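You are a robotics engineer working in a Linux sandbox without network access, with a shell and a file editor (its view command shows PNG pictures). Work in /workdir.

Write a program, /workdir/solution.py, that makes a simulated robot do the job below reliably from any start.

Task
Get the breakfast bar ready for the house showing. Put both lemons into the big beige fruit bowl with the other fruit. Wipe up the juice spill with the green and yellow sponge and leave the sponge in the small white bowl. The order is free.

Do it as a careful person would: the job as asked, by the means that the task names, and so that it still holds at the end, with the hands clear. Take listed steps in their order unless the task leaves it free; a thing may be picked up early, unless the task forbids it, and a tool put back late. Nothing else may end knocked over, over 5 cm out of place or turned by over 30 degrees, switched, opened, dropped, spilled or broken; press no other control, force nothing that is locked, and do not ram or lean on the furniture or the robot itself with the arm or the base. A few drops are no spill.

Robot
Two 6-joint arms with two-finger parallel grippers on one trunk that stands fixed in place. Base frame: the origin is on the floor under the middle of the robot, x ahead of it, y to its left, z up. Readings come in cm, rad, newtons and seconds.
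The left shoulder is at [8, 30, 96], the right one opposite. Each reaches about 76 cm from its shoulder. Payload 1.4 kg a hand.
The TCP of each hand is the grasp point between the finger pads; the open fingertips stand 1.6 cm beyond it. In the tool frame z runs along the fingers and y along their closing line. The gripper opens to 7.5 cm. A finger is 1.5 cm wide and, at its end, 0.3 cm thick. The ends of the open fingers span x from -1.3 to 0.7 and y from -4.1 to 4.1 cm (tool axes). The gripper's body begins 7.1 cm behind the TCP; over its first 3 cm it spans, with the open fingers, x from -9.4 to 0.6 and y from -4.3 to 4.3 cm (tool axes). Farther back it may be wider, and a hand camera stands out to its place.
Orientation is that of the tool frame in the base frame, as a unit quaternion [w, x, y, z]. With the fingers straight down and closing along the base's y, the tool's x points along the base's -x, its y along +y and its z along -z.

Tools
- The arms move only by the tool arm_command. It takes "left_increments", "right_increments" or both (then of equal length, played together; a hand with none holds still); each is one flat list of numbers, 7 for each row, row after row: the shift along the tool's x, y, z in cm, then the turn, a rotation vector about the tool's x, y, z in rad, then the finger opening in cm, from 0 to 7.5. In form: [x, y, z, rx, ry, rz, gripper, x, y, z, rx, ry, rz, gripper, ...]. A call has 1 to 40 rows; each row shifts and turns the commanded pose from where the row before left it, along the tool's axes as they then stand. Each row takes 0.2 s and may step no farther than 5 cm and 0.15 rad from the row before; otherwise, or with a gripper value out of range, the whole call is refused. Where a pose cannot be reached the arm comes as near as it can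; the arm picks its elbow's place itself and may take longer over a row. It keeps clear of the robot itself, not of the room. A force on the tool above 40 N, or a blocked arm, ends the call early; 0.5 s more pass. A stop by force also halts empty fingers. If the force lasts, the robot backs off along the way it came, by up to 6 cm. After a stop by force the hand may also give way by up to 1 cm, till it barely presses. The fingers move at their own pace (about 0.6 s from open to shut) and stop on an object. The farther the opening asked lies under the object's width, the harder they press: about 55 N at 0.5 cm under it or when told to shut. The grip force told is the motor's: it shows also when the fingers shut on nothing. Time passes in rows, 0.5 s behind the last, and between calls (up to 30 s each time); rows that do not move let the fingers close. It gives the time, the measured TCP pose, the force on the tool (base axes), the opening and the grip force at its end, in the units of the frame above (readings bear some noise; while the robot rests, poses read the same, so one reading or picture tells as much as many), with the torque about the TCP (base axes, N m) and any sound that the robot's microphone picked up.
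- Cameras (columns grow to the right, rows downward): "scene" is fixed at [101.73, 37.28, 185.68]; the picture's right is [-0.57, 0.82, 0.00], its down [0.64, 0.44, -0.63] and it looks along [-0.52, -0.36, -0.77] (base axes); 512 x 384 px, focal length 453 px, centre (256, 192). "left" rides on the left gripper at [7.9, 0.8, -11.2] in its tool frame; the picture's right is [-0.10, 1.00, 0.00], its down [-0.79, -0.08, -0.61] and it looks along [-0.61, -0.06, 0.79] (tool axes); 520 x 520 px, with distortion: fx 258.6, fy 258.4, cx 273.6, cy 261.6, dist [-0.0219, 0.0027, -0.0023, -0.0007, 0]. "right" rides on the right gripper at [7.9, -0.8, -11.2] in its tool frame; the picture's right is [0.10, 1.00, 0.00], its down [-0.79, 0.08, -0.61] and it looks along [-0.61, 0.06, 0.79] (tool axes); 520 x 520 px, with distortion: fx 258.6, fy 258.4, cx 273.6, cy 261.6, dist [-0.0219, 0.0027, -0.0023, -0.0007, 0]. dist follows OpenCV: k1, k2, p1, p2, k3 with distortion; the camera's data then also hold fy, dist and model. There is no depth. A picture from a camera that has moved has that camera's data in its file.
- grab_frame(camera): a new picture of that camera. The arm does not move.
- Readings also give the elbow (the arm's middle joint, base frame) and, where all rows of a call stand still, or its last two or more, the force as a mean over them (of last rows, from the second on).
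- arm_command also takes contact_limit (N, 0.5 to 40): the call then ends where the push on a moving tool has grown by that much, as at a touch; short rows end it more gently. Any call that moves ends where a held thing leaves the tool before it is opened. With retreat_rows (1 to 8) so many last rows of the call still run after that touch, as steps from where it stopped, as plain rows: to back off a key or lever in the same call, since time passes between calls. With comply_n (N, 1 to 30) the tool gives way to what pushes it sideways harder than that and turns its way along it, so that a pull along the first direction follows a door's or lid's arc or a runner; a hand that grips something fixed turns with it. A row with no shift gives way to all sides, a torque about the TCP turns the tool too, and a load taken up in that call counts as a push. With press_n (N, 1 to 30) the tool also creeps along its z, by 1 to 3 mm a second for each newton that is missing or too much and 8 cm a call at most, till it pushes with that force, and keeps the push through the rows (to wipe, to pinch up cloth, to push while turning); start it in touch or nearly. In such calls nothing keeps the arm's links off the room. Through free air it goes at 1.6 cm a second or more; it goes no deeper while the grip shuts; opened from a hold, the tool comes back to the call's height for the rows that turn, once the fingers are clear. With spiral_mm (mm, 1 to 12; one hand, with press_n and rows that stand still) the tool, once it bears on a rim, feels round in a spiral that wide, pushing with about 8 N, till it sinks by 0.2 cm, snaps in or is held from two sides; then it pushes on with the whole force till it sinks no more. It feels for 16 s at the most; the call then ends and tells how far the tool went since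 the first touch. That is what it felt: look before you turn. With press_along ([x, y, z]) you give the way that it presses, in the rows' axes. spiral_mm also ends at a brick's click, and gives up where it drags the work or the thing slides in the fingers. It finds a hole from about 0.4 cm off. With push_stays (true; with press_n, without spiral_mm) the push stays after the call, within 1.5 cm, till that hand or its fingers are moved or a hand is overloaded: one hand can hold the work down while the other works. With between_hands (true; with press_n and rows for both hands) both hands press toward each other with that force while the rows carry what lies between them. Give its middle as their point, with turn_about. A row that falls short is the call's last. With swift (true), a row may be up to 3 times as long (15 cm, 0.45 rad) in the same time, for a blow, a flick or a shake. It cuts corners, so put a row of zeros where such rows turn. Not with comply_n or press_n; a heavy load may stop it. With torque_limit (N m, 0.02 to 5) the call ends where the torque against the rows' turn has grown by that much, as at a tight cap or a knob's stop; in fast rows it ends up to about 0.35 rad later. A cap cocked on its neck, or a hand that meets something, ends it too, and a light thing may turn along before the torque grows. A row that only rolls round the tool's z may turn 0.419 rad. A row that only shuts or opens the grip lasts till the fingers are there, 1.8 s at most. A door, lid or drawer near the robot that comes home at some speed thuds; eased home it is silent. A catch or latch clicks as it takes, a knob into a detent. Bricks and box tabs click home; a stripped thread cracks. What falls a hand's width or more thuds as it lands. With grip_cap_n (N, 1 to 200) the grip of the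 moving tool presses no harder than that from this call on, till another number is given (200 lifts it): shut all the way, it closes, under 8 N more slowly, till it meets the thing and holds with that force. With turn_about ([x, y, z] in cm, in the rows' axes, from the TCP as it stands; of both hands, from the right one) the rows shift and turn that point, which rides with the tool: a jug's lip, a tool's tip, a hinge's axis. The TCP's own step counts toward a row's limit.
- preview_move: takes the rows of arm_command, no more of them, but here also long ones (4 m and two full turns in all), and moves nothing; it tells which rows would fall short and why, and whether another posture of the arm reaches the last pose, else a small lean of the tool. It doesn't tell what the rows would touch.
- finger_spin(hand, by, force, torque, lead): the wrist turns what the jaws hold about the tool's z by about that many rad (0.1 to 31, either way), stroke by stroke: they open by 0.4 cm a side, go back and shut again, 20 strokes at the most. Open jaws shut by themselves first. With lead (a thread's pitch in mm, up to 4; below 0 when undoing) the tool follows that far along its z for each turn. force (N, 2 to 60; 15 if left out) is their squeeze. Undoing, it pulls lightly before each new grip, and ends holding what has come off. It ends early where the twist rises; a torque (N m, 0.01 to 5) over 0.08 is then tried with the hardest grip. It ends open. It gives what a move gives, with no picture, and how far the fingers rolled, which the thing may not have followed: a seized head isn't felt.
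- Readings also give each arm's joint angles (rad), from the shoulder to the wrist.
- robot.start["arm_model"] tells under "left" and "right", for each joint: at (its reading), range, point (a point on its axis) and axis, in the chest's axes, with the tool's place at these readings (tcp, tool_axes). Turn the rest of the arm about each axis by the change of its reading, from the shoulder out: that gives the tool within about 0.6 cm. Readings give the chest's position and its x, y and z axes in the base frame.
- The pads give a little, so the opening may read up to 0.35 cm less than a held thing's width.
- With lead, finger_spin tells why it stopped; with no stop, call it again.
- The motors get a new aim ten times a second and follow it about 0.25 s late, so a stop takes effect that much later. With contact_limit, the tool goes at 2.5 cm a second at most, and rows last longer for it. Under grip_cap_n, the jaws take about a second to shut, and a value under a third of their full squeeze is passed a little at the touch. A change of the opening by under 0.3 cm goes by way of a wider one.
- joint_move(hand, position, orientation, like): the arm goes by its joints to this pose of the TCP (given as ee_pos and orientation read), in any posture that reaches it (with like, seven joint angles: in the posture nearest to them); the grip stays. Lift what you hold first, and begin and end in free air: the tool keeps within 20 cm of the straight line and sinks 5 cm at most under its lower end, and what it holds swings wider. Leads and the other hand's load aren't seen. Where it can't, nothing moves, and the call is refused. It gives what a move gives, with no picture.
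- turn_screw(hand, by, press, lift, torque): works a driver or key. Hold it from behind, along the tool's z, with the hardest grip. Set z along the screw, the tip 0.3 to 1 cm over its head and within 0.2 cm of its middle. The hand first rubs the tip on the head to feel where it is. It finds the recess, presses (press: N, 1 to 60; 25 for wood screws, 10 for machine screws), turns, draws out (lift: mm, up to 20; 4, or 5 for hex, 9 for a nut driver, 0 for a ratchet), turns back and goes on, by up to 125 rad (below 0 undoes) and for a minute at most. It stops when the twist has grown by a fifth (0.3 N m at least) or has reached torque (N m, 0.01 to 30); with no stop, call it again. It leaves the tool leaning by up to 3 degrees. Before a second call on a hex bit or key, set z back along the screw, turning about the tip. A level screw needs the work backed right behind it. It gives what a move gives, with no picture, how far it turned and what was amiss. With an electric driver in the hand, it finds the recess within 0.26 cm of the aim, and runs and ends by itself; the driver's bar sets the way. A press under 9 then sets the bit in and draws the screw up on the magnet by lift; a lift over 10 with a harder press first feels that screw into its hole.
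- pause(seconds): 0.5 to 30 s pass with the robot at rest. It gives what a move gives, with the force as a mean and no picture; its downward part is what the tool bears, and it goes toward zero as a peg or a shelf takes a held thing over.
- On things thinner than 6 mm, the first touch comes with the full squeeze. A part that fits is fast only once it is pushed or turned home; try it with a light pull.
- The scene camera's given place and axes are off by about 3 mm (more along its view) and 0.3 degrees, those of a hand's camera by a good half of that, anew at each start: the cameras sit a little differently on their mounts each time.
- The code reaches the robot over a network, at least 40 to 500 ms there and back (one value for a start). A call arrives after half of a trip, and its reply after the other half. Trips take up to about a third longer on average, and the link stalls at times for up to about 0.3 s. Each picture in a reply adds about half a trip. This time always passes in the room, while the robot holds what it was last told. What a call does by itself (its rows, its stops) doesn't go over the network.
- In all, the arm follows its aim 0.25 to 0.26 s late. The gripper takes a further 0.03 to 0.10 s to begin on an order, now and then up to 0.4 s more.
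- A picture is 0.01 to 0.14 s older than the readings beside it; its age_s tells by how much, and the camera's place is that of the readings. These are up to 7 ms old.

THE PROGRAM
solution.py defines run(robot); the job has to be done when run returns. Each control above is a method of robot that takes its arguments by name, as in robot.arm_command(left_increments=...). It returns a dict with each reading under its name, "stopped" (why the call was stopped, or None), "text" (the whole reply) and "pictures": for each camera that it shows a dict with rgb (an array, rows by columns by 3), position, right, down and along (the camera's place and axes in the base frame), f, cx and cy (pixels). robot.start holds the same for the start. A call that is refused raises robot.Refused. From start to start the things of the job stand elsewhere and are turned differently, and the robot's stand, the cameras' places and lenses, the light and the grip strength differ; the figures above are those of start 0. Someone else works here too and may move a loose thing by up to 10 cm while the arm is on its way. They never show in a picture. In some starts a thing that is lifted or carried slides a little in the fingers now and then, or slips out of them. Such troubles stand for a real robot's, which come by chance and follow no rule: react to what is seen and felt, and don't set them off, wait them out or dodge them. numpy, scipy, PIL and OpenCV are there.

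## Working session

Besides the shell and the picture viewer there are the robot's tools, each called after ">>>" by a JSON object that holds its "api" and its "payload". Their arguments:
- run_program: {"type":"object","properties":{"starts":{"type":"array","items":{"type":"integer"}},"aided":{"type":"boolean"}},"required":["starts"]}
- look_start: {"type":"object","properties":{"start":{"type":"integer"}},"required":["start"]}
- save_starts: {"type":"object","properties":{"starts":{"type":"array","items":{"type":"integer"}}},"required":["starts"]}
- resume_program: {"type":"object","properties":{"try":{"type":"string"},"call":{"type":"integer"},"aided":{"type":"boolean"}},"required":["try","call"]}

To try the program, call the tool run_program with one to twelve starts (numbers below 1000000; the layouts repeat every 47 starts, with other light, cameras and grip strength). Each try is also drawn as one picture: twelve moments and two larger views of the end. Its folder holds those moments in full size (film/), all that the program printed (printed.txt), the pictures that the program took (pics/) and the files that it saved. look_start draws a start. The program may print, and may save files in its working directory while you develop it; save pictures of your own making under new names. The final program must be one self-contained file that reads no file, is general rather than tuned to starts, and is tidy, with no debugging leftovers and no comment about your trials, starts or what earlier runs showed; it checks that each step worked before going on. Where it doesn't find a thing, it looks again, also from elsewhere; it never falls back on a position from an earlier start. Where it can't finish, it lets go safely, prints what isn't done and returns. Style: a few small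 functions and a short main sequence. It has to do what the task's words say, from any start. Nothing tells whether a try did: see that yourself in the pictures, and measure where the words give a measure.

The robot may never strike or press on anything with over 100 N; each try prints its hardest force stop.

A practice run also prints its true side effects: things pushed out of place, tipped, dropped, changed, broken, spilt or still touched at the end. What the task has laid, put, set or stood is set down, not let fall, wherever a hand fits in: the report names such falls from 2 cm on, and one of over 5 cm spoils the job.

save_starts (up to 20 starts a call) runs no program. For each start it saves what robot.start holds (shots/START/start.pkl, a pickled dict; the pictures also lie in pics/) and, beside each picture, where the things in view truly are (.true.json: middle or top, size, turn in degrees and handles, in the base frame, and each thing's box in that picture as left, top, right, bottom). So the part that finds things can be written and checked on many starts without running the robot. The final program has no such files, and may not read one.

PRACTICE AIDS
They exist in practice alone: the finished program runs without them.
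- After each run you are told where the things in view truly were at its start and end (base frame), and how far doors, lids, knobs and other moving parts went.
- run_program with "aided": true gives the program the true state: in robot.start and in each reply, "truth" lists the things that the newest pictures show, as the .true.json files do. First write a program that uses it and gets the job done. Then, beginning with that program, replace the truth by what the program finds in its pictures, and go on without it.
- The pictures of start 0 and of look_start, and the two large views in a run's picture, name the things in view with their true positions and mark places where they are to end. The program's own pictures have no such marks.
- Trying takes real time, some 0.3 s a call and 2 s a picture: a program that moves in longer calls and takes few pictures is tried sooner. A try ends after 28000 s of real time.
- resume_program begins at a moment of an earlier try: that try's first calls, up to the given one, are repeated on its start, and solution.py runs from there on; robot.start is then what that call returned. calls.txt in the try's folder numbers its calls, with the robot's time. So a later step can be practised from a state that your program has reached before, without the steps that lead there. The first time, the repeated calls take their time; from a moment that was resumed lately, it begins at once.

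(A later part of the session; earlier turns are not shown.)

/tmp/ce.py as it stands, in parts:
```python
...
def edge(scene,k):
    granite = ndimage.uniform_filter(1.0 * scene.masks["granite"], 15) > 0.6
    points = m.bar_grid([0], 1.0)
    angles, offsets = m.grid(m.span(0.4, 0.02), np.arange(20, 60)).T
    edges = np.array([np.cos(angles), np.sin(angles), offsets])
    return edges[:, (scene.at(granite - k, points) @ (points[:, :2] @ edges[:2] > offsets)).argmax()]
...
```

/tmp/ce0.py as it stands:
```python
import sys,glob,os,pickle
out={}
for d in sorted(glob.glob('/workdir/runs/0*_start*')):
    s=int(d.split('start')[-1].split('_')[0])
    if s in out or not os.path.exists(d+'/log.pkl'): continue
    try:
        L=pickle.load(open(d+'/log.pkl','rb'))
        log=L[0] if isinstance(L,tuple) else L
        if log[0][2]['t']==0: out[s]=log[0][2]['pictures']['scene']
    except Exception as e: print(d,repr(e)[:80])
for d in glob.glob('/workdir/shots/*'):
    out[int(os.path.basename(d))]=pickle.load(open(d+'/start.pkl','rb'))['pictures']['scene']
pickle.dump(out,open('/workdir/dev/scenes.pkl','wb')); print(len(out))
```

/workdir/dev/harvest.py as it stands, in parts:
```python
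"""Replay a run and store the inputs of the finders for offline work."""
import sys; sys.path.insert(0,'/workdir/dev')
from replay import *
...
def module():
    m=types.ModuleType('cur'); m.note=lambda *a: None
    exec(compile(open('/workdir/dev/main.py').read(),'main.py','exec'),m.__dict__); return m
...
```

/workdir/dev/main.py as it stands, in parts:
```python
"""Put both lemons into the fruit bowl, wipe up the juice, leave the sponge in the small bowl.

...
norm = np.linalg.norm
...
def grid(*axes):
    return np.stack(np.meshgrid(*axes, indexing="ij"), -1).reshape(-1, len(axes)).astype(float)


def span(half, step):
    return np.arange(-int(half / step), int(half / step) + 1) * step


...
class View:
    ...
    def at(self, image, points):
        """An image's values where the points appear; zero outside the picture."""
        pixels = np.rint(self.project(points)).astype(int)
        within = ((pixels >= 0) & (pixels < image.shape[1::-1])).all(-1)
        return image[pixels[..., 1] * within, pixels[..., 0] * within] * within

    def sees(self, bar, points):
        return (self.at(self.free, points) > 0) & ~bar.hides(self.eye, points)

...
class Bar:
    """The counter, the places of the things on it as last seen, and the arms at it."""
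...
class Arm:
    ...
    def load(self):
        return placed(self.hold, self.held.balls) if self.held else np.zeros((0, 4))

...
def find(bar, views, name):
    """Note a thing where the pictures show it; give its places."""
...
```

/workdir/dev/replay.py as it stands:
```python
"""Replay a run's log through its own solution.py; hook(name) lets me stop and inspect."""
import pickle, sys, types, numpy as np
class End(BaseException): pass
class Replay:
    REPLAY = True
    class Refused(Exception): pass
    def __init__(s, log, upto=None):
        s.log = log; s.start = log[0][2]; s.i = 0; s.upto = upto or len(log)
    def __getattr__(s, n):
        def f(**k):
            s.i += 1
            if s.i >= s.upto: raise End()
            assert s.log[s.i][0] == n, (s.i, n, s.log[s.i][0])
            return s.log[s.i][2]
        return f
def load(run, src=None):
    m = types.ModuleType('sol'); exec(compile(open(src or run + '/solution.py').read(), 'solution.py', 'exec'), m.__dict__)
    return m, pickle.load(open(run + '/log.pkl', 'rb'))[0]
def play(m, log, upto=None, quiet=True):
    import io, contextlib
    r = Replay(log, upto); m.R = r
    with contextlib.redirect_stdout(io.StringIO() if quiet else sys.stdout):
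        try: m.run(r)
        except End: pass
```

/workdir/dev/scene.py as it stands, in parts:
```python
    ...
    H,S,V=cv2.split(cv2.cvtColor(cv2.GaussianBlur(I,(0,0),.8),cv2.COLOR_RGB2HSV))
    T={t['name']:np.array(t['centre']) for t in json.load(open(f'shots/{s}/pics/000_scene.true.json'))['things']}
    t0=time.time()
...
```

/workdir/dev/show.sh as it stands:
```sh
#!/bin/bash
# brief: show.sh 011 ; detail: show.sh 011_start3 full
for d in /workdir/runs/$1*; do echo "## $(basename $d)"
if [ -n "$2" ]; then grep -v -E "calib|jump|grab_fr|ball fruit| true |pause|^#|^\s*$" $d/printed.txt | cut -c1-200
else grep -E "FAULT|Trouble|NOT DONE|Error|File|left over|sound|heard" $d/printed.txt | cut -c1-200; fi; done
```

>>> {"api": "save_starts", "payload": {"starts": [572149,442900,167622,788634,789434,232720,59244,315865,144410,789533,512939,500626,287012,499939,954853,233357,758113,14668,309923,921112]}}

```text
shots/572149: start.pkl, pics/000_scene.true.json, pics/000_right.true.json, pics/000_left.true.json
shots/442900: start.pkl, pics/000_scene.true.json, pics/000_right.true.json, pics/000_left.true.json
shots/167622: start.pkl, pics/000_scene.true.json, pics/000_right.true.json, pics/000_left.true.json
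shots/788634: start.pkl, pics/000_scene.true.json, pics/000_right.true.json, pics/000_left.true.json
shots/789434: start.pkl, pics/000_scene.true.json, pics/000_right.true.json, pics/000_left.true.json
shots/232720: start.pkl, pics/000_scene.true.json, pics/000_right.true.json, pics/000_left.true.json
shots/59244: start.pkl, pics/000_scene.true.json, pics/000_right.true.json, pics/000_left.true.json
shots/315865: start.pkl, pics/000_scene.true.json, pics/000_right.true.json, pics/000_left.true.json
shots/144410: start.pkl, pics/000_scene.true.json, pics/000_right.true.json, pics/000_left.true.json
shots/789533: start.pkl, pics/000_scene.true.json, pics/000_right.true.json, pics/000_left.true.json
shots/512939: start.pkl, pics/000_scene.true.json, pics/000_right.true.json, pics/000_left.true.json
shots/500626: start.pkl, pics/000_scene.true.json, pics/000_right.true.json, pics/000_left.true.json
shots/287012: start.pkl, pics/000_scene.true.json, pics/000_right.true.json, pics/000_left.true.json
shots/499939: start.pkl, pics/000_scene.true.json, pics/000_right.true.json, pics/000_left.true.json
shots/954853: start.pkl, pics/000_scene.true.json, pics/000_right.true.json, pics/000_left.true.json
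shots/233357: start.pkl, pics/000_scene.true.json, pics/000_right.true.json, pics/000_left.true.json
shots/758113: start.pkl, pics/000_scene.true.json, pics/000_right.true.json, pics/000_left.true.json
shots/14668: start.pkl, pics/000_scene.true.json, pics/000_right.true.json, pics/000_left.true.json
shots/309923: start.pkl, pics/000_scene.true.json, pics/000_right.true.json, pics/000_left.true.json
shots/921112: start.pkl, pics/000_scene.true.json, pics/000_right.true.json, pics/000_left.true.json
```

```bash
cd /workdir/dev; python /tmp/ce0.py; head -c 900 ../shots/1505/pics/000_scene.true.json; cat > firstlook.py <<'E'
import sys,glob,os,pickle,json; sys.path.insert(0,'/workdir/dev')
from harvest import *
from scipy import ndimage
import cv2
m=module()
rows=[]
for d in sorted(glob.glob('/workdir/shots/*')):
    s=int(os.path.basename(d)); st=pickle.load(open(d+'/start.pkl','rb')); T=json.load(open(d+'/pics/000_scene.true.json'))
    T=T if isinstance(T,list) else T.get('things',T)
    class R: start=st
    b=m.Bar(R); v=b.scene
    fb=np.array([t['middle'] for t in T if t['name']=='fruit bowl'][0])
    f=m.find(b,[v],'fruit bowl')
    err=np.linalg.norm((f[0]-fb)[:2]) if f else 99
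    _, tint, light = cv2.split(cv2.cvtColor(v.rgb, cv2.COLOR_RGB2HSV))
    pale = tint <= max(70, np.percentile(tint, 60)); grey = np.median(v.rgb[pale & (light >= np.median(light))], 0)
    P=fb*[1,1,0]+m.grid(np.arange(-20,15,1.),np.arange(-50,45,1.),[92.5]); se=v.sees(b,P)
    gl=v.at(v.masks['glare'],P[se]).mean(); gr=v.at(v.masks['granite'],P[se]).mean()
    sp=fb*[1,1,0]+[-1,-26,92.5]+m.grid(m.span(3,.5),m.span(3,.5),[0]); ss=v.sees(b,sp)
    rows.append((s,s%47,err,b.edge[2]-(fb[0]-25),b.edge[1],*grey,se.mean(),gl,gr,ss.mean(),v.at(v.masks['spill'],sp[ss]).mean() if ss.any() else -1,*v.eye,v.lens[0,0],v.lens[0,0]/np.linalg.norm(v.eye-fb)))
A=np.array(rows); pickle.dump(A,open('/tmp/fl.pkl','wb'))
names='start lay bowlerr edgeerr edgeang R G B seen glare granite spillseen spillhit ex ey ez f pxcm'.split()
for i,n in enumerate(names[2:],2):
    o=np.argsort(A[:,i]); print(n,'low',[(int(A[j,0]),round(A[j,i].item(),2)) for j in o[:4]],'med',round(np.median(A[:,i]),2),'high',[(int(A[j,0]),round(A[j,i].item(),2)) for j in o[-4:]])
c=A[:,5]/A[:,7]; o=np.argsort(c); print('cast',[(int(A[j,0]),round(c[j].item(),2)) for j in [*o[:3],*o[-3:]]])
k=A[A[:,11]>0.5]; o=np.argsort(k[:,12]); print('spill',[(int(k[j,0]),round(k[j,12].item(),2)) for j in o[:8]])
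E
python firstlook.py
```

```text
224
{"time_s": 0.0, "things": [{"name": "lemon", "centre": [55.2, 33.7, 96.2], "size": [6.0, 6.0, 8.4], "yaw": 63.0, "tilt": 65, "foot_top_z": [90.5, 101.8], "box": [148, 158, 170, 175]}, {"name": "fruit bowl", "centre": [67.0, 1.0, 100.5], "size": [37.2, 36.3, 16.1], "yaw": 90.0, "tilt": 0, "foot_top_z": [92.5, 108.6], "box": [187, 129, 317, 215]}, {"name": "lemon", "centre": [64.5, 31.8, 95.8], "size": [6.0, 6.0, 8.4], "yaw": 140.0, "tilt": 96, "foot_top_z": [91.5, 100.2], "box": [177, 150, 191, 168]}, {"name": "sponge", "centre": [55.9, -25.3, 94.1], "corners": [[51.2, -22.6, 94.2], [51.7, -28.6, 92.8], [60.6, -27.9, 92.8], [60.1, -22.0, 92.8]], "top_z": 95.7, "box": [277, 240, 312, 278]}, {"name": "cereal bowl", "centre": [57.1, -43.1, 95.9], "size": [15.0, 14.8, 6.8], "yaw": 53.0, "tilt": 0, "foot_top_z": [92.5, 99.3], "box": [322, 256, 390, 313]}, {"name": "side plate", "centre": [61.0Traceback (most recent call last):
  File "/workdir/dev/firstlook.py", line 12, in <module>
    fb=np.array([t['middle'] for t in T if t['name']=='fruit bowl'][0])
                 ~^^^^^^^^^^
KeyError: 'middle'
```

```bash
cd /workdir/dev; sed -i "s/t\['middle'\]/t['centre']/" firstlook.py; python firstlook.py
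```

```text
bowlerr low [(260077, 0.0), (698403, 0.0), (662136, 0.0), (0, 0.2)] med 0.72 high [(117514, 1.61), (654388, 2.01), (287012, 2.24), (789533, 2.55)]
edgeerr low [(789533, -3.0), (18593, -2.0), (336823, -2.0), (19, -2.0)] med 0.0 high [(858804, 1.0), (787374, 1.0), (966798, 1.0), (431136, 2.0)]
edgeang low [(200838, -0.04), (151493, -0.02), (320925, -0.02), (336823, -0.02)] med 0.0 high [(486783, 0.02), (868245, 0.02), (787374, 0.02), (794583, 0.02)]
R low [(788634, 139.0), (14668, 140.0), (521238, 140.0), (486783, 141.0)] med 169.0 high [(315865, 202.0), (921112, 207.0), (175667, 212.0), (2, 215.0)]
G low [(521238, 129.0), (357025, 130.0), (486783, 134.0), (14668, 139.0)] med 160.0 high [(315865, 188.0), (921112, 193.0), (2, 196.0), (175667, 200.0)]
B low [(521238, 120.0), (357025, 124.0), (486783, 126.0), (667970, 130.0)] med 152.0 high [(921112, 184.0), (2, 185.0), (175667, 186.0), (508780, 186.0)]
seen low [(3, 0.52), (0, 0.53), (698403, 0.53), (9, 0.53)] med 0.69 high [(403367, 0.75), (22656, 0.76), (431136, 0.76), (499939, 0.76)]
glare low [(548500, 0.0), (667970, 0.01), (387470, 0.02), (10, 0.02)] med 0.06 high [(794583, 0.13), (357025, 0.14), (868245, 0.14), (0, 0.14)]
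granite low [(1505, 0.65), (794583, 0.65), (312563, 0.67), (868245, 0.68)] med 0.82 high [(48427, 0.87), (6, 0.87), (37649, 0.87), (670473, 0.89)]
spillseen low [(1332, 0.0), (17, 0.0), (3, 0.0), (268147, 0.0)] med 1.0 high [(954853, 1.0), (961553, 1.0), (966798, 1.0), (986173, 1.0)]
spillhit low [(1332, -1.0), (17, -1.0), (3, -1.0), (268147, -1.0)] med 0.91 high [(740601, 0.98), (287012, 1.0), (462907, 1.0), (919185, 1.0)]
ex low [(59244, -11.27), (794583, -6.71), (7, -4.81), (1505, -3.22)] med 114.88 high [(315865, 181.11), (403367, 194.93), (499939, 196.21), (431136, 198.36)]
ey low [(654388, -86.2), (787374, -84.43), (1505, -72.46), (320925, -71.47)] med 2.42 high [(268147, 61.34), (16, 62.3), (59244, 65.9), (667970, 66.52)]
ez low [(512939, 167.05), (277598, 167.11), (1505, 167.59), (622145, 168.19)] med 189.98 high [(315865, 219.81), (429464, 221.1), (59244, 222.57), (19, 224.1)]
f low [(18593, 341.3), (16, 345.3), (1, 346.2), (387470, 347.4)] med 457.2 high [(833263, 527.5), (787374, 527.5), (966798, 527.5), (986173, 527.5)]
pxcm low [(18593, 2.83), (1, 2.86), (387470, 2.87), (403367, 3.0)] med 3.95 high [(282289, 4.8), (287012, 4.89), (872486, 4.9), (858804, 4.95)]
cast [(788634, 0.98), (508780, 0.98), (946636, 0.99), (200838, 1.23), (282289, 1.26), (59244, 1.27)]
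spill [(18593, 0.78), (117514, 0.78), (787374, 0.79), (63701, 0.8), (431136, 0.81), (2, 0.81), (795768, 0.82), (175667, 0.83)]
```

>>> {"api": "run_program", "payload": {"starts": [161,789533,788634,521238,175667,794583,1505,431136,18593,59244,654388,868245]}}

```text
start 161: the program ran to its end; ended at 679 s after 254 calls; force stops 0; side effects: lemon was let fall 2 cm into its place; picture: runs/032_start161/film.png
truly, at the start (base frame, cm): lemon middle [55.2, 33.7, 96.2], turned 63.0 degrees; fruit bowl middle [67.0, 1.0, 100.5], turned 90.0 degrees; lemon middle [64.5, 31.8, 95.8], turned 140.0 degrees; sponge middle [53.0, -23.0, 94.1]; cereal bowl middle [50.8, -35.9, 95.9], turned 97.0 degrees; side plate middle [61.0, 31.0, 93.5], turned 90.0 degrees; orange middle [59.2, -5.5, 101.8], turned 22.0 degrees; orange middle [62.8, 10.1, 101.6], turned -53.0 degrees; apple middle [59.3, 3.7, 100.0], turned -152.0 degrees; orange middle [65.9, 5.4, 97.7], turned 90.0 degrees; orange middle [63.5, -1.5, 97.5], turned 132.0 degrees
truly, at the end (base frame, cm): lemon middle [56.4, 8.1, 104.2], turned 59.0 degrees; fruit bowl middle [67.0, 1.0, 100.5], turned 90.0 degrees; lemon middle [55.0, -0.4, 102.9], turned 125.0 degrees; sponge middle [50.9, -35.7, 96.5]; cereal bowl middle [50.8, -35.9, 95.9], turned 97.0 degrees; side plate middle [61.0, 31.0, 93.5], turned 90.0 degrees; orange middle [63.1, 10.3, 101.6], turned -49.0 degrees; orange middle [59.2, -5.6, 101.7], turned 21.0 degrees

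start 789533: the program ran to its end; ended at 500 s after 251 calls; force stops 0; side effects: lemon was let fall 3 cm into its place; picture: runs/032_start789533/film.png
truly, at the start (base frame, cm): lemon middle [55.2, 43.7, 96.2], turned 63.0 degrees; fruit bowl middle [67.0, 11.0, 100.5], turned 90.0 degrees; lemon middle [64.5, 41.8, 95.8], turned 140.0 degrees; sponge middle [52.6, -16.7, 94.1]; cereal bowl middle [59.0, -36.7, 95.9], turned 77.0 degrees; side plate middle [61.0, 41.0, 93.5], turned 90.0 degrees
truly, at the end (base frame, cm): lemon middle [56.7, 18.6, 104.5], turned 40.0 degrees; fruit bowl middle [67.0, 11.0, 100.5], turned 90.0 degrees; lemon middle [55.0, 9.7, 103.0], turned 132.0 degrees; sponge middle [59.2, -36.7, 96.5]; cereal bowl middle [59.0, -36.7, 95.9], turned 77.0 degrees; side plate middle [61.0, 41.0, 93.5], turned 90.0 degrees; orange middle [63.0, 20.2, 101.6], turned -50.0 degrees; apple middle [59.4, 13.8, 100.0], turned -153.0 degrees; orange middle [66.0, 15.4, 97.7], turned 89.0 degrees; orange middle [59.2, 4.5, 101.7], turned 21.0 degrees

start 788634: the program ran to its end; ended at 448 s after 206 calls; force stops 0; side effects: none; picture: runs/032_start788634/film.png
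truly, at the start (base frame, cm): lemon middle [55.2, 43.7, 96.2], turned 63.0 degrees; fruit bowl middle [67.0, 11.0, 100.5], turned 90.0 degrees; lemon middle [64.5, 41.8, 95.8], turned 140.0 degrees; sponge middle [50.8, -14.9, 94.1]; cereal bowl middle [56.7, -38.6, 95.9], turned 60.0 degrees; side plate middle [61.0, 41.0, 93.5], turned 90.0 degrees
truly, at the end (base frame, cm): lemon middle [56.6, 18.6, 104.1], turned 28.0 degrees; fruit bowl middle [67.0, 11.0, 100.5], turned 90.0 degrees; lemon middle [55.0, 9.7, 103.0], turned 126.0 degrees; sponge middle [56.8, -38.5, 96.5]; cereal bowl middle [56.7, -38.6, 95.9], turned 60.0 degrees; side plate middle [61.0, 41.0, 93.5], turned 90.0 degrees; orange middle [63.1, 20.3, 101.6], turned -49.0 degrees; apple middle [59.5, 13.8, 100.0], turned -154.0 degrees; orange middle [66.0, 15.4, 97.7], turned 89.0 degrees; orange middle [59.2, 4.5, 101.7], turned 22.0 degrees

start 521238: the program ran to its end; ended at 416 s after 202 calls; force stops 0; side effects: none; picture: runs/032_start521238/film.png
truly, at the start (base frame, cm): lemon middle [45.2, 33.7, 96.2], turned 63.0 degrees; fruit bowl middle [57.0, 1.0, 100.5], turned 90.0 degrees; lemon middle [54.5, 31.8, 95.8], turned 140.0 degrees; sponge middle [37.0, -23.9, 94.1]; cereal bowl middle [49.7, -51.8, 95.9], turned -141.0 degrees; side plate middle [51.0, 31.0, 93.5], turned 90.0 degrees
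truly, at the end (base frame, cm): lemon middle [46.6, 8.4, 104.2], turned 43.0 degrees; fruit bowl middle [57.0, 1.0, 100.5], turned 90.0 degrees; lemon middle [45.4, -0.4, 103.7], turned 134.0 degrees; sponge middle [49.7, -51.6, 96.5]; cereal bowl middle [49.7, -51.8, 95.9], turned -141.0 degrees; side plate middle [51.0, 31.0, 93.5], turned 90.0 degrees; orange middle [53.0, 10.2, 101.6], turned -51.0 degrees; orange middle [49.2, -5.6, 101.7], turned 21.0 degrees; apple middle [49.4, 3.8, 100.0], turned -152.0 degrees; orange middle [56.0, 5.4, 97.7], turned 90.0 degrees; apple middle [57.9, -6.9, 99.6], turned -101.0 degrees; orange middle [53.5, -1.6, 97.5], turned 132.0 degrees

start 175667: the program ran to its end; ended at 509 s after 229 calls; force stops 0; side effects: none; picture: runs/032_start175667/film.png
truly, at the start (base frame, cm): lemon middle [45.2, 43.7, 96.2], turned 63.0 degrees; fruit bowl middle [57.0, 11.0, 100.5], turned 90.0 degrees; lemon middle [54.5, 41.8, 95.8], turned 140.0 degrees; sponge middle [43.0, -13.0, 94.1]; cereal bowl middle [52.7, -39.4, 95.9], turned -131.0 degrees; side plate middle [51.0, 41.0, 93.5], turned 90.0 degrees; orange middle [52.8, 20.1, 101.6], turned -53.0 degrees; apple middle [49.3, 13.7, 100.0], turned -152.0 degrees
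truly, at the end (base frame, cm): lemon middle [46.7, 18.5, 104.3], turned 8.0 degrees; fruit bowl middle [57.0, 11.0, 100.5], turned 90.0 degrees; lemon middle [44.8, 9.5, 103.2], turned 127.0 degrees; sponge middle [52.8, -39.3, 96.5]; cereal bowl middle [52.7, -39.4, 95.9], turned -131.0 degrees; side plate middle [51.0, 41.0, 93.5], turned 90.0 degrees; orange middle [53.1, 20.2, 101.6], turned -50.0 degrees; apple middle [49.4, 13.8, 100.0], turned -153.0 degrees; orange middle [56.0, 15.4, 97.7], turned 89.0 degrees; orange middle [49.1, 4.5, 101.7], turned 23.0 degrees; orange middle [53.4, 8.5, 97.5], turned 132.0 degrees; apple middle [63.0, 16.2, 99.4], turned -50.0 degrees; orange middle [60.8, 9.4, 97.6], turned 166.0 degrees

start 794583: the program ran to its end; ended at 443 s after 208 calls; force stops 0; side effects: none; picture: runs/032_start794583/film.png
truly, at the start (base frame, cm): lemon middle [55.2, 33.7, 96.2], turned 63.0 degrees; fruit bowl middle [67.0, 1.0, 100.5], turned 90.0 degrees; lemon middle [64.5, 31.8, 95.8], turned 140.0 degrees; sponge middle [55.9, -25.3, 94.1]; cereal bowl middle [57.1, -43.1, 95.9], turned 53.0 degrees; side plate middle [61.0, 31.0, 93.5], turned 90.0 degrees; orange middle [59.2, -5.5, 101.8], turned 22.0 degrees
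truly, at the end (base frame, cm): lemon middle [56.3, 7.9, 104.6], turned 77.0 degrees; fruit bowl middle [67.0, 1.0, 100.5], turned 90.0 degrees; lemon middle [61.4, 13.4, 106.7], turned 69.0 degrees; sponge middle [57.2, -43.2, 96.5]; cereal bowl middle [57.1, -43.1, 95.9], turned 53.0 degrees; side plate middle [61.0, 31.0, 93.5], turned 90.0 degrees; orange middle [62.8, 10.1, 101.6], turned -53.0 degrees; orange middle [59.2, -5.5, 101.8], turned 22.0 degrees; apple middle [59.3, 3.7, 100.0], turned -152.0 degrees

start 1505: the program ran to its end; ended at 512 s after 235 calls; force stops 0; side effects: none; picture: runs/032_start1505/film.png
truly, at the start (base frame, cm): lemon middle [55.2, 33.7, 96.2], turned 63.0 degrees; fruit bowl middle [67.0, 1.0, 100.5], turned 90.0 degrees; lemon middle [64.5, 31.8, 95.8], turned 140.0 degrees; sponge middle [55.9, -25.3, 94.1]; cereal bowl middle [57.1, -43.1, 95.9], turned 53.0 degrees; side plate middle [61.0, 31.0, 93.5], turned 90.0 degrees; orange middle [59.2, -5.5, 101.8], turned 22.0 degrees
truly, at the end (base frame, cm): lemon middle [56.3, 8.0, 104.3], turned 58.0 degrees; fruit bowl middle [67.0, 1.0, 100.5], turned 90.0 degrees; lemon middle [61.3, 13.6, 106.6], turned 101.0 degrees; sponge middle [55.3, -51.6, 96.5]; cereal bowl middle [55.1, -51.6, 95.9], turned 58.0 degrees; side plate middle [61.0, 31.0, 93.5], turned 90.0 degrees; orange middle [63.0, 10.2, 101.6], turned -51.0 degrees; orange middle [59.2, -5.5, 101.8], turned 21.0 degrees; apple middle [59.4, 3.8, 100.0], turned -153.0 degrees

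start 431136: the program ran to its end; ended at 427 s after 200 calls; force stops 0; side effects: none; picture: runs/032_start431136/film.png
truly, at the start (base frame, cm): lemon middle [45.2, 43.7, 96.2], turned 63.0 degrees; fruit bowl middle [57.0, 11.0, 100.5], turned 90.0 degrees; lemon middle [54.5, 41.8, 95.8], turned 140.0 degrees; sponge middle [43.0, -13.0, 94.1]; cereal bowl middle [45.9, -40.7, 95.9], turned -175.0 degrees; side plate middle [51.0, 41.0, 93.5], turned 90.0 degrees; orange middle [52.8, 20.1, 101.6], turned -53.0 degrees; apple middle [49.3, 13.7, 100.0], turned -152.0 degrees; orange middle [55.9, 15.4, 97.7], turned 90.0 degrees
truly, at the end (base frame, cm): lemon middle [46.7, 18.4, 104.4], turned 33.0 degrees; fruit bowl middle [57.0, 11.0, 100.5], turned 90.0 degrees; lemon middle [45.0, 9.7, 103.0], turned 131.0 degrees; sponge middle [45.9, -40.7, 96.5]; cereal bowl middle [45.9, -40.7, 95.9], turned -175.0 degrees; side plate middle [51.0, 41.0, 93.5], turned 90.0 degrees; orange middle [53.1, 20.2, 101.6], turned -50.0 degrees; apple middle [49.4, 13.8, 100.0], turned -153.0 degrees; orange middle [56.0, 15.4, 97.7], turned 89.0 degrees; orange middle [49.2, 4.4, 101.8], turned 21.0 degrees; orange middle [53.5, 8.5, 97.5], turned 132.0 degrees; apple middle [63.0, 16.3, 99.4], turned -50.0 degrees; orange middle [60.8, 9.4, 97.6], turned 166.0 degrees; apple middle [57.9, 3.1, 99.6], turned -100.0 degrees

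start 18593: the program ran to its end; ended at 433 s after 199 calls; force stops 0; side effects: none; picture: runs/032_start18593/film.png
truly, at the start (base frame, cm): lemon middle [45.2, 43.7, 96.2], turned 63.0 degrees; fruit bowl middle [57.0, 11.0, 100.5], turned 90.0 degrees; lemon middle [54.5, 41.8, 95.8], turned 140.0 degrees; sponge middle [43.0, -13.0, 94.1]; cereal bowl middle [52.7, -39.4, 95.9], turned -131.0 degrees; side plate middle [51.0, 41.0, 93.5], turned 90.0 degrees
truly, at the end (base frame, cm): lemon middle [46.6, 18.5, 104.2], turned 30.0 degrees; fruit bowl middle [57.0, 11.0, 100.5], turned 90.0 degrees; lemon middle [45.1, 9.7, 103.2], turned 108.0 degrees; sponge middle [52.8, -39.4, 96.5]; cereal bowl middle [52.7, -39.4, 95.9], turned -131.0 degrees; side plate middle [51.0, 41.0, 93.5], turned 90.0 degrees; orange middle [53.1, 20.2, 101.6], turned -50.0 degrees; apple middle [49.4, 13.8, 100.0], turned -153.0 degrees; orange middle [56.0, 15.4, 97.7], turned 89.0 degrees; orange middle [49.2, 4.5, 101.7], turned 22.0 degrees; orange middle [53.5, 8.5, 97.5], turned 132.0 degrees; apple middle [63.0, 16.3, 99.4], turned -50.0 degrees; orange middle [60.8, 9.4, 97.6], turned 166.0 degrees

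start 59244: the program ran to its end; ended at 462 s after 208 calls; force stops 0; side effects: lemon was let fall 2 cm into its place; picture: runs/032_start59244/film.png
truly, at the start (base frame, cm): lemon middle [55.2, 38.7, 96.2], turned 63.0 degrees; fruit bowl middle [67.0, 6.0, 100.5], turned 90.0 degrees; lemon middle [64.5, 36.8, 95.8], turned 140.0 degrees; sponge middle [49.8, -24.2, 94.1]; cereal bowl middle [62.0, -42.0, 95.9], turned 149.0 degrees; side plate middle [61.0, 36.0, 93.5], turned 90.0 degrees; orange middle [59.2, -0.5, 101.8], turned 22.0 degrees
truly, at the end (base frame, cm): lemon middle [55.0, 4.6, 102.9], turned 51.0 degrees; fruit bowl middle [67.0, 6.0, 100.5], turned 90.0 degrees; lemon middle [56.7, 13.4, 104.3], turned 132.0 degrees; sponge middle [62.2, -41.8, 96.6]; cereal bowl middle [62.0, -42.0, 95.9], turned 149.0 degrees; side plate middle [61.0, 36.0, 93.5], turned 90.0 degrees; orange middle [63.1, 15.2, 101.6], turned -50.0 degrees; apple middle [59.5, 8.8, 100.0], turned -154.0 degrees

start 654388: the program ran to its end; ended at 452 s after 205 calls; force stops 0; side effects: none; picture: runs/032_start654388/film.png
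truly, at the start (base frame, cm): lemon middle [55.2, 38.7, 96.2], turned 63.0 degrees; fruit bowl middle [67.0, 6.0, 100.5], turned 90.0 degrees; lemon middle [64.5, 36.8, 95.8], turned 140.0 degrees; sponge middle [53.7, -19.4, 94.1]; cereal bowl middle [53.5, -34.0, 95.9], turned 97.0 degrees; side plate middle [61.0, 36.0, 93.5], turned 90.0 degrees; orange middle [59.2, -0.5, 101.8], turned 22.0 degrees
truly, at the end (base frame, cm): lemon middle [56.7, 13.4, 104.5], turned 41.0 degrees; fruit bowl middle [67.0, 6.0, 100.5], turned 90.0 degrees; lemon middle [63.3, 18.8, 106.4], turned 89.0 degrees; sponge middle [53.6, -34.0, 96.5]; cereal bowl middle [53.5, -34.0, 95.9], turned 96.0 degrees; side plate middle [61.0, 36.0, 93.5], turned 90.0 degrees; orange middle [63.0, 15.1, 101.5], turned -51.0 degrees; apple middle [59.4, 8.8, 100.0], turned -152.0 degrees

start 868245: the program ran to its end; ended at 489 s after 225 calls; force stops 0; side effects: none; picture: runs/032_start868245/film.png
truly, at the start (base frame, cm): lemon middle [55.2, 33.7, 96.2], turned 63.0 degrees; fruit bowl middle [67.0, 1.0, 100.5], turned 90.0 degrees; lemon middle [64.5, 31.8, 95.8], turned 140.0 degrees; sponge middle [53.9, -24.8, 94.1]; cereal bowl middle [51.9, -38.6, 95.9], turned -12.0 degrees; side plate middle [61.0, 31.0, 93.5], turned 90.0 degrees; orange middle [59.2, -5.5, 101.8], turned 22.0 degrees; orange middle [62.8, 10.1, 101.6], turned -53.0 degrees; apple middle [59.3, 3.7, 100.0], turned -152.0 degrees; orange middle [65.9, 5.4, 97.7], turned 90.0 degrees; orange middle [63.5, -1.5, 97.5], turned 132.0 degrees
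truly, at the end (base frame, cm): lemon middle [56.5, 8.3, 104.5], turned 59.0 degrees; fruit bowl middle [67.0, 1.0, 100.5], turned 90.0 degrees; lemon middle [61.5, 13.7, 106.6], turned 105.0 degrees; sponge middle [52.0, -38.7, 96.5]; cereal bowl middle [51.9, -38.6, 95.9], turned -12.0 degrees; side plate middle [61.0, 31.0, 93.5], turned 90.0 degrees; orange middle [59.1, -5.5, 101.8], turned 22.0 degrees; orange middle [62.9, 10.1, 101.6], turned -52.0 degrees
```

```bash
cd /workdir; dev/show.sh 032; for r in 789533 59244 161 788634; do echo "## $r"; dev/show.sh 032_start$r full | awk '/wipe_up_spill/{exit} 1' | grep -E "dish fruit|hollows|plan|ball lemon|hold" | grep -A3 -B1 hollows; done; ls runs/032_start161 runs/032_start161/film
```

```text
## 032_start1505
Trouble: the small bowl is no longer where it was
    left over 0 2 0
## 032_start161
    left over 0 25 25
    left over 0 6 6
    left over 0 0 0
## 032_start175667
Trouble: the lemon is no longer where it was
    left over 0 4 0
## 032_start18593
    left over 0 5 0
## 032_start431136
    left over 0 0 0
## 032_start521238
    left over 0 1 0
## 032_start59244
    left over 0 4 0
## 032_start654388
    left over 0 0 0
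## 032_start788634
    left over 0 0 0
## 032_start789533
Trouble: the spill cannot be reached with this hold
    left over 0 3 0
## 032_start794583
    left over 0 0 0
## 032_start868245
    left over 0 69 66
    left over 0 1 0
## 789533
    dish fruit bowl [65.2  9.6 92.5] 0.93 2
    hollows [[-9.5, 8.2, 11.8], [-11.8, -0.5, 10.4], [0.2, 1.0, 10.0], [3.0, 11.2, 10.2], [-3.5, -10.8, 9.7], [8.0, -5.8, 7.9], [10.2, 0.0, 8.2]]
    plan 2.18 2.86 [ 55.55  17.61 105.19] y [0.49 0.85 0.17] z [ 0.64 -0.23 -0.73] gap 0.52
    dish fruit bowl [65.   9.  92.5] 0.91 2
    dish fruit bowl [65.6  9.  92.5] 0.99 1
--
    dish fruit bowl [65.2  9.2 92.5] 1.02 2
    hollows [[-11.5, -0.8, 10.0], [3.0, 10.8, 9.7], [0.8, 0.5, 9.7], [-3.2, -11.0, 9.9], [10.2, 0.0, 8.2], [8.2, -6.0, 8.2]]
    plan 4.27 6.32 [ 53.5    8.37 103.89] y [ 0.15  0.97 -0.17] z [ 0.64 -0.23 -0.73] gap 0.17
    dish fruit bowl [65.4  9.4 92.5] 0.94 2
    dish fruit bowl [65.6  9.2 92.5] 0.98 1
## 59244
    dish fruit bowl [66.6  7.2 92.5] 0.99 2
    hollows [[-10.2, 7.5, 11.8], [-12.2, -1.2, 11.4], [2.0, 10.8, 9.1], [-0.2, 0.0, 10.1], [-4.0, -11.2, 10.9], [9.5, 0.0, 7.5], [7.2, -6.8, 7.9]]
    plan 2.0 4.61 [ 54.44   5.72 104.88] y [ 0.19  0.96 -0.19] z [ 0.72 -0.27 -0.64] gap 0.07
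    hold [-0.27 -0.   -0.1 ] [-0.12 -0.01  0.01]
    dish fruit bowl [66.8  7.4 92.5] 0.97 2
--
    dish fruit bowl [66.4  7.4 92.5] 0.93 2
    hollows [[-10.0, 7.5, 11.4], [2.5, 10.5, 9.0], [-0.2, -0.5, 10.0], [-3.5, -11.5, 10.8], [9.8, -0.2, 7.9], [7.8, -6.5, 8.1]]
    plan 0.53 3.37 [ 56.63  14.55 104.39] y [0.18 0.97 0.18] z [ 0.71 -0.   -0.71] gap 0.09
    hold [-0.2  -0.    0.04] [-0.14  0.08  0.09]
    dish fruit bowl [66.6  6.6 92.5] 0.97 2
## 161
    dish fruit bowl [66.4  1.2 92.5] 0.9 2
    hollows [[-10.0, 7.8, 12.1], [-12.0, -1.0, 10.7], [2.2, 10.8, 9.2], [0.8, 0.8, 10.2], [-3.8, -11.2, 10.6], [10.0, 0.2, 8.1], [7.5, -6.8, 8.1]]
    plan 2.68 3.93 [ 56.3    8.1  105.37] y [0.25 0.96 0.16] z [ 0.78 -0.1  -0.62] gap 0.36
    hold [-0.52 -0.    0.  ] [-0.35 -0.24  0.11]
    dish fruit bowl [66.8  1.6 92.5] 0.94 2
--
    dish fruit bowl [66.6  1.4 92.5] 0.92 2
    hollows [[-7.0, 12.0, 14.3], [-12.2, -1.2, 11.1], [2.5, 10.5, 9.0], [0.0, 0.2, 10.0], [-4.0, -11.5, 11.0], [9.8, -0.2, 7.8], [7.5, -6.8, 8.1]]
    plan 4.15 5.97 [ 54.16  -0.27 105.26] y [ 0.28  0.94 -0.19] z [ 0.69 -0.33 -0.64] gap 0.22
    hold [-0.4  -0.   -0.11] [-0.23  0.01  0.01]
    dish fruit bowl [67.   1.4 92.5] 1.0 2
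## 788634
    dish fruit bowl [66.8 11.4 92.5] 1.04 2
    hollows [[-10.0, 7.5, 11.4], [-11.8, -1.8, 10.7], [1.2, 5.7, 11.3], [0.0, 0.0, 10.1], [2.5, 10.2, 8.7], [-3.2, -11.5, 10.8], [8.0, -6.2, 8.2], [10.2, -0.2, 8.3]]
    plan 2.41 4.14 [ 56.48  19.09 104.88] y [0.29 0.89 0.34] z [ 0.7   0.04 -0.71] gap 0.26
    dish fruit bowl [67.  11.2 92.5] 1.02 2
    dish fruit bowl [66.8 11.4 92.5] 1.11 1
--
    dish fruit bowl [66.8 11.4 92.5] 1.07 2
    hollows [[-11.8, -1.2, 10.6], [0.0, 0.0, 10.1], [3.0, 10.5, 9.1], [-3.2, -11.5, 10.7], [8.0, -6.2, 8.2], [10.2, -0.2, 8.3]]
    plan 1.63 4.26 [ 54.81  10.1  103.84] y [ 0.11  0.98 -0.17] z [ 0.65 -0.2  -0.73] gap 0.06
    hold [-0.47 -0.   -0.17] [-0.23 -0.05  0.  ]
    dish fruit bowl [67.2 11.4 92.5] 1.04 2
runs/032_start161:
calls.txt
film
film.png
log.pkl
pics
printed.txt
solution.py

runs/032_start161/film:
00_0s.png
01_38s.png
02_82s.png
03_134s.png
04_181s.png
05_242s.png
06_321s.png
07_406s.png
08_520s.png
09_599s.png
10_628s.png
11_679s.png
```

```bash
cd /workdir; grep -v -E "ball fruit|^\s*$" runs/032_start789533/printed.txt | awk '/wipe_up_spill/{exit} 1' | grep -A42 hollows | cut -c1-220
```

```text
    hollows [[-9.5, 8.2, 11.8], [-11.8, -0.5, 10.4], [0.2, 1.0, 10.0], [3.0, 11.2, 10.2], [-3.5, -10.8, 9.7], [8.0, -5.8, 7.9], [10.2, 0.0, 8.2]]
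    plan 2.18 2.86 [ 55.55  17.61 105.19] y [0.49 0.85 0.17] z [ 0.64 -0.23 -0.73] gap 0.52
#58 l n=12 t=115.6 [54.35, 19.63, 113.98] F[5.4, -0.8, 4.2] o=5.05 g=25.2 
    q [-0.21  0.43  0.83  1.06 -0.09 -0.36] true [ 52.82  18.72 113.06] lag [-0.31  0.26  1.36]
#59 pause t=116.7 o=5.05 g=25.6 o=7.5 g=0.1
#60 grab_frame {'camera': 'left'}
    jump [-0.01  0.   -0.04] [-0.3  0.2  0.1  2.4  1.3  0.3] [-0.8 -1.2 -0.  -0.  -0.1 -0.1] [0. 0. 0. 0. 0. 0.]
    fit lemon [ 52.81  18.41 113.18] [ 0.88 -0.17 -0.43] 137 [0.09 0.19 1.05] [ 0.03 -0.23 -0.17  0.    0.    0.2 ]
#61 grab_frame {'camera': 'scene'}
    dish fruit bowl [65.   9.  92.5] 0.91 2
    dish small bowl [ 57.2 -38.6  92.5] 1.08 2
#62 l n=6 t=119.8 [56.17, 18.97, 108.28] F[-8.4, 2.3, -5.9] o=4.94 g=25.5 
    q [-0.22  0.45  1.02  0.88 -0.09 -0.35] true [ 54.56  18.08 107.47] lag [-0.13  0.17 -0.04]
#63 l n=6 t=121.6 [57.25, 18.44, 105.96] F[1.5, 0.2, 0.8] o=4.94 g=25.2 
    q [-0.22  0.47  1.09  0.79 -0.1  -0.34] true [ 55.65  17.6  105.09] lag [ 0.09 -0.   -0.1 ]
#64 grab_frame {'camera': 'scene'}
    dish fruit bowl [65.6  9.  92.5] 0.99 1
    dish small bowl [ 57.6 -38.2  92.5] 1.2 1
#65 l n=1 t=123.0 [57.27, 18.33, 105.99] F[-1.8, 0.5, -1.7] o=6.13 g=0.2 
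#66 pause t=124.5 o=6.13 g=0.1 o=7.5 g=0.1
#67 l n=8 t=126.7 [55.1, 19.13, 112.33] F[-4.0, 0.7, -4.5] o=6.13 g=0.1 
    q [-0.21  0.46  0.84  1.03 -0.11 -0.34] true [ 53.56  18.24 111.39] lag [ 0.42 -0.22 -0.31]
#68 l n=1 t=127.5 [54.9, 19.21, 112.47] F[5.6, -0.4, 2.5] o=6.13 g=0.1 
    q [-0.21  0.46  0.84  1.04 -0.11 -0.35] true [ 53.33  18.32 111.52] lag [ 0.11 -0.09 -0.11]
#69 l n=1 t=128.5 [54.64, 19.27, 113.11] F[5.3, -1.0, 4.7] o=7.5 g=0.1 
#70 pause t=130.0 o=7.5 g=0.1 o=7.5 g=0.0
    ===== put_away_lemons
    look [ 65.2    9.2  101.92] side [-0.8   0.07  0.59] -0.59
#71 l n=10 t=133.7 [51.73, 10.83, 120.51] F[5.1, -1.0, 4.4] o=7.5 g=0.0 
    q [-0.21  0.39  0.8   0.96 -0.4   0.76] true [ 50.55   9.81 119.49] lag [ 0.15  0.26 -0.61]
#72 pause t=134.8 o=7.5 g=0.0 o=7.5 g=0.1
#73 grab_frame {'camera': 'left'}
    jump [ 0.02 -0.07  0.13] [-0.3  0.2  0.1  2.4  1.3  0.3] [-0.8 -1.2 -0.  -0.  -0.1 -0.1] [0. 0. 0. 0. 0. 0.]
    look [ 65.2    9.2  101.92] side [-0.51  0.67  0.54] -0.54
#74 l n=14 t=140.8 [57.97, 23.76, 120.86] F[2.3, -1.1, 3.1] o=7.5 g=0.0 
    q [-0.12  0.41  0.76  0.94 -0.22 -0.96] true [ 56.65  22.72 119.76] lag [-0.39 -0.4   0.84]
#75 pause t=141.8 o=7.5 g=0.1 o=7.5 g=0.1
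#76 grab_frame {'camera': 'left'}
    jump [0. 0. 0.] [-0.3  0.2  0.1  2.4  1.3  0.3] [-0.8 -1.2 -0.  -0.  -0.1 -0.1] [0. 0. 0. 0. 0. 0.]
#77 grab_frame {'camera': 'scene'}
    dish fruit bowl [65.6  9.  92.5] 0.82 3
    ball lemon [ 55.6  17.2 104.4] 0.62
    look [63.15 40.81 95.97] side [-0.7  -0.04  0.71] -0.71
--
    hollows [[-11.5, -0.8, 10.0], [3.0, 10.8, 9.7], [0.8, 0.5, 9.7], [-3.2, -11.0, 9.9], [10.2, 0.0, 8.2], [8.2, -6.0, 8.2]]
    plan 4.27 6.32 [ 53.5    8.37 103.89] y [ 0.15  0.97 -0.17] z [ 0.64 -0.23 -0.73] gap 0.17
#102 l n=15 t=194.2 [51.53, 10.64, 114.74] F[-8.6, 3.0, -9.2] o=5.08 g=25.6 
    q [-0.4   0.49  0.7   1.14  0.06  0.27] true [ 49.99   9.73 113.81] lag [-0.05  0.14  0.62]
#103 pause t=195.5 o=5.08 g=26.0 o=7.5 g=0.0
#104 grab_frame {'camera': 'left'}
    jump [-0.02 -0.1   0.02] [-0.4  0.3  0.1  2.4  1.4  0.4] [-0.9 -1.2  0.  -0.  -0.1 -0.1] [0. 0. 0. 0. 0. 0.]
    fit lemon [ 50.2    9.86 114.57] [ 0.98 -0.18 -0.12] 120 [0.2  0.48 1.6 ] [ 0.02  0.16  0.12 -0.01  0.07 -0.01]
#105 grab_frame {'camera': 'scene'}
    dish fruit bowl [65.4  9.4 92.5] 0.94 2
    dish small bowl [ 57.6 -38.4  92.5] 1.17 2
#106 l n=9 t=199.0 [54.7, 9.2, 106.6] F[-2.7, 1.2, -3.9] o=5.08 g=25.8 
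    q [-0.39  0.49  1.03  0.82  0.02  0.28] true [ 53.1    8.35 105.73] lag [ 0.47 -0.33 -0.49]
#107 l n=1 t=199.8 [54.67, 9.3, 106.74] F[3.4, -2.8, -2.9] o=5.08 g=25.1 
    q [-0.38  0.49  1.03  0.82  0.02  0.28] true [ 53.07   8.43 105.8 ] lag [ 0.34 -0.18 -0.32]
#108 l n=1 t=200.7 [54.26, 9.52, 107.36] F[-2.9, 0.1, -3.8] o=5.08 g=25.2 
    q [-0.38  0.47  1.03  0.83  0.    0.28] true [ 52.65   8.63 106.43] lag [-0.07  0.01  0.3 ]
#109 l n=6 t=202.4 [55.05, 9.29, 105.84] F[4.1, -1.6, 2.8] o=5.08 g=25.4 
    q [-0.38  0.47  1.11  0.74  0.01  0.28] true [ 53.41   8.38 104.93] lag [-0.09  0.    1.04]
#110 grab_frame {'camera': 'scene'}
    dish fruit bowl [65.6  9.2 92.5] 0.98 1
    dish small bowl [ 57.4 -38.2  92.5] 1.2 1
#111 l n=1 t=203.8 [55.05, 9.3, 105.68] F[4.0, -1.4, 1.0] o=6.28 g=0.1 
#112 pause t=205.3 o=6.28 g=0.1 o=7.5 g=0.0
#113 l n=7 t=207.3 [52.41, 10.23, 111.38] F[-0.9, 0.0, -0.2] o=6.28 g=0.1 
    q [-0.38  0.47  0.86  1.02  0.01  0.28] true [ 50.84   9.4  110.47] lag [-0.23  0.18  0.07]
#114 l n=1 t=208.3 [52.42, 10.21, 111.38] F[0.1, 0.8, 0.5] o=7.48 g=0.0 
#115 pause t=209.8 o=7.48 g=0.1 o=7.5 g=0.0
    ===== put_away_lemons
    look [ 65.2    9.2  101.92] side [-0.8   0.07  0.59] -0.59
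#116 l n=6 t=212.3 [51.91, 10.53, 120.03] F[4.3, -2.4, 3.2] o=7.48 g=0.0 
    q [-0.22  0.4   0.8   0.97 -0.39  0.76] true [ 50.64   9.43 118.97] lag [ 0.24 -0.12 -1.13]
#117 pause t=213.4 o=7.48 g=0.1 o=7.5 g=0.1
#118 grab_frame {'camera': 'left'}
    jump [0.02 0.05 0.  ] [-0.4  0.3  0.1  2.4  1.4  0.4] [-0.9 -1.2  0.  -0.  -0.1 -0.1] [0. 0. 0. 0. 0. 0.]
    look [ 65.2    9.2  101.92] side [-0.51  0.67  0.54] -0.54
#119 l n=14 t=218.2 [57.99, 23.97, 121.52] F[-2.7, -0.2, -2.8] o=7.48 g=0.2 
    q [-0.12  0.4   0.74  0.94 -0.21 -0.96] true [ 56.61  22.91 120.4 ] lag [-0.42 -0.21  1.47]
#120 pause t=219.3 o=7.48 g=0.2 o=7.5 g=0.1
#121 grab_frame {'camera': 'left'}
    jump [0. 0. 0.] [-0.4  0.3  0.1  2.4  1.4  0.4] [-0.9 -1.2  0.  -0.  -0.1 -0.1] [0. 0. 0. 0. 0. 0.]
#122 grab_frame {'camera': 'scene'}
    dish fruit bowl [65.4  9.4 92.5] 0.85 3
```

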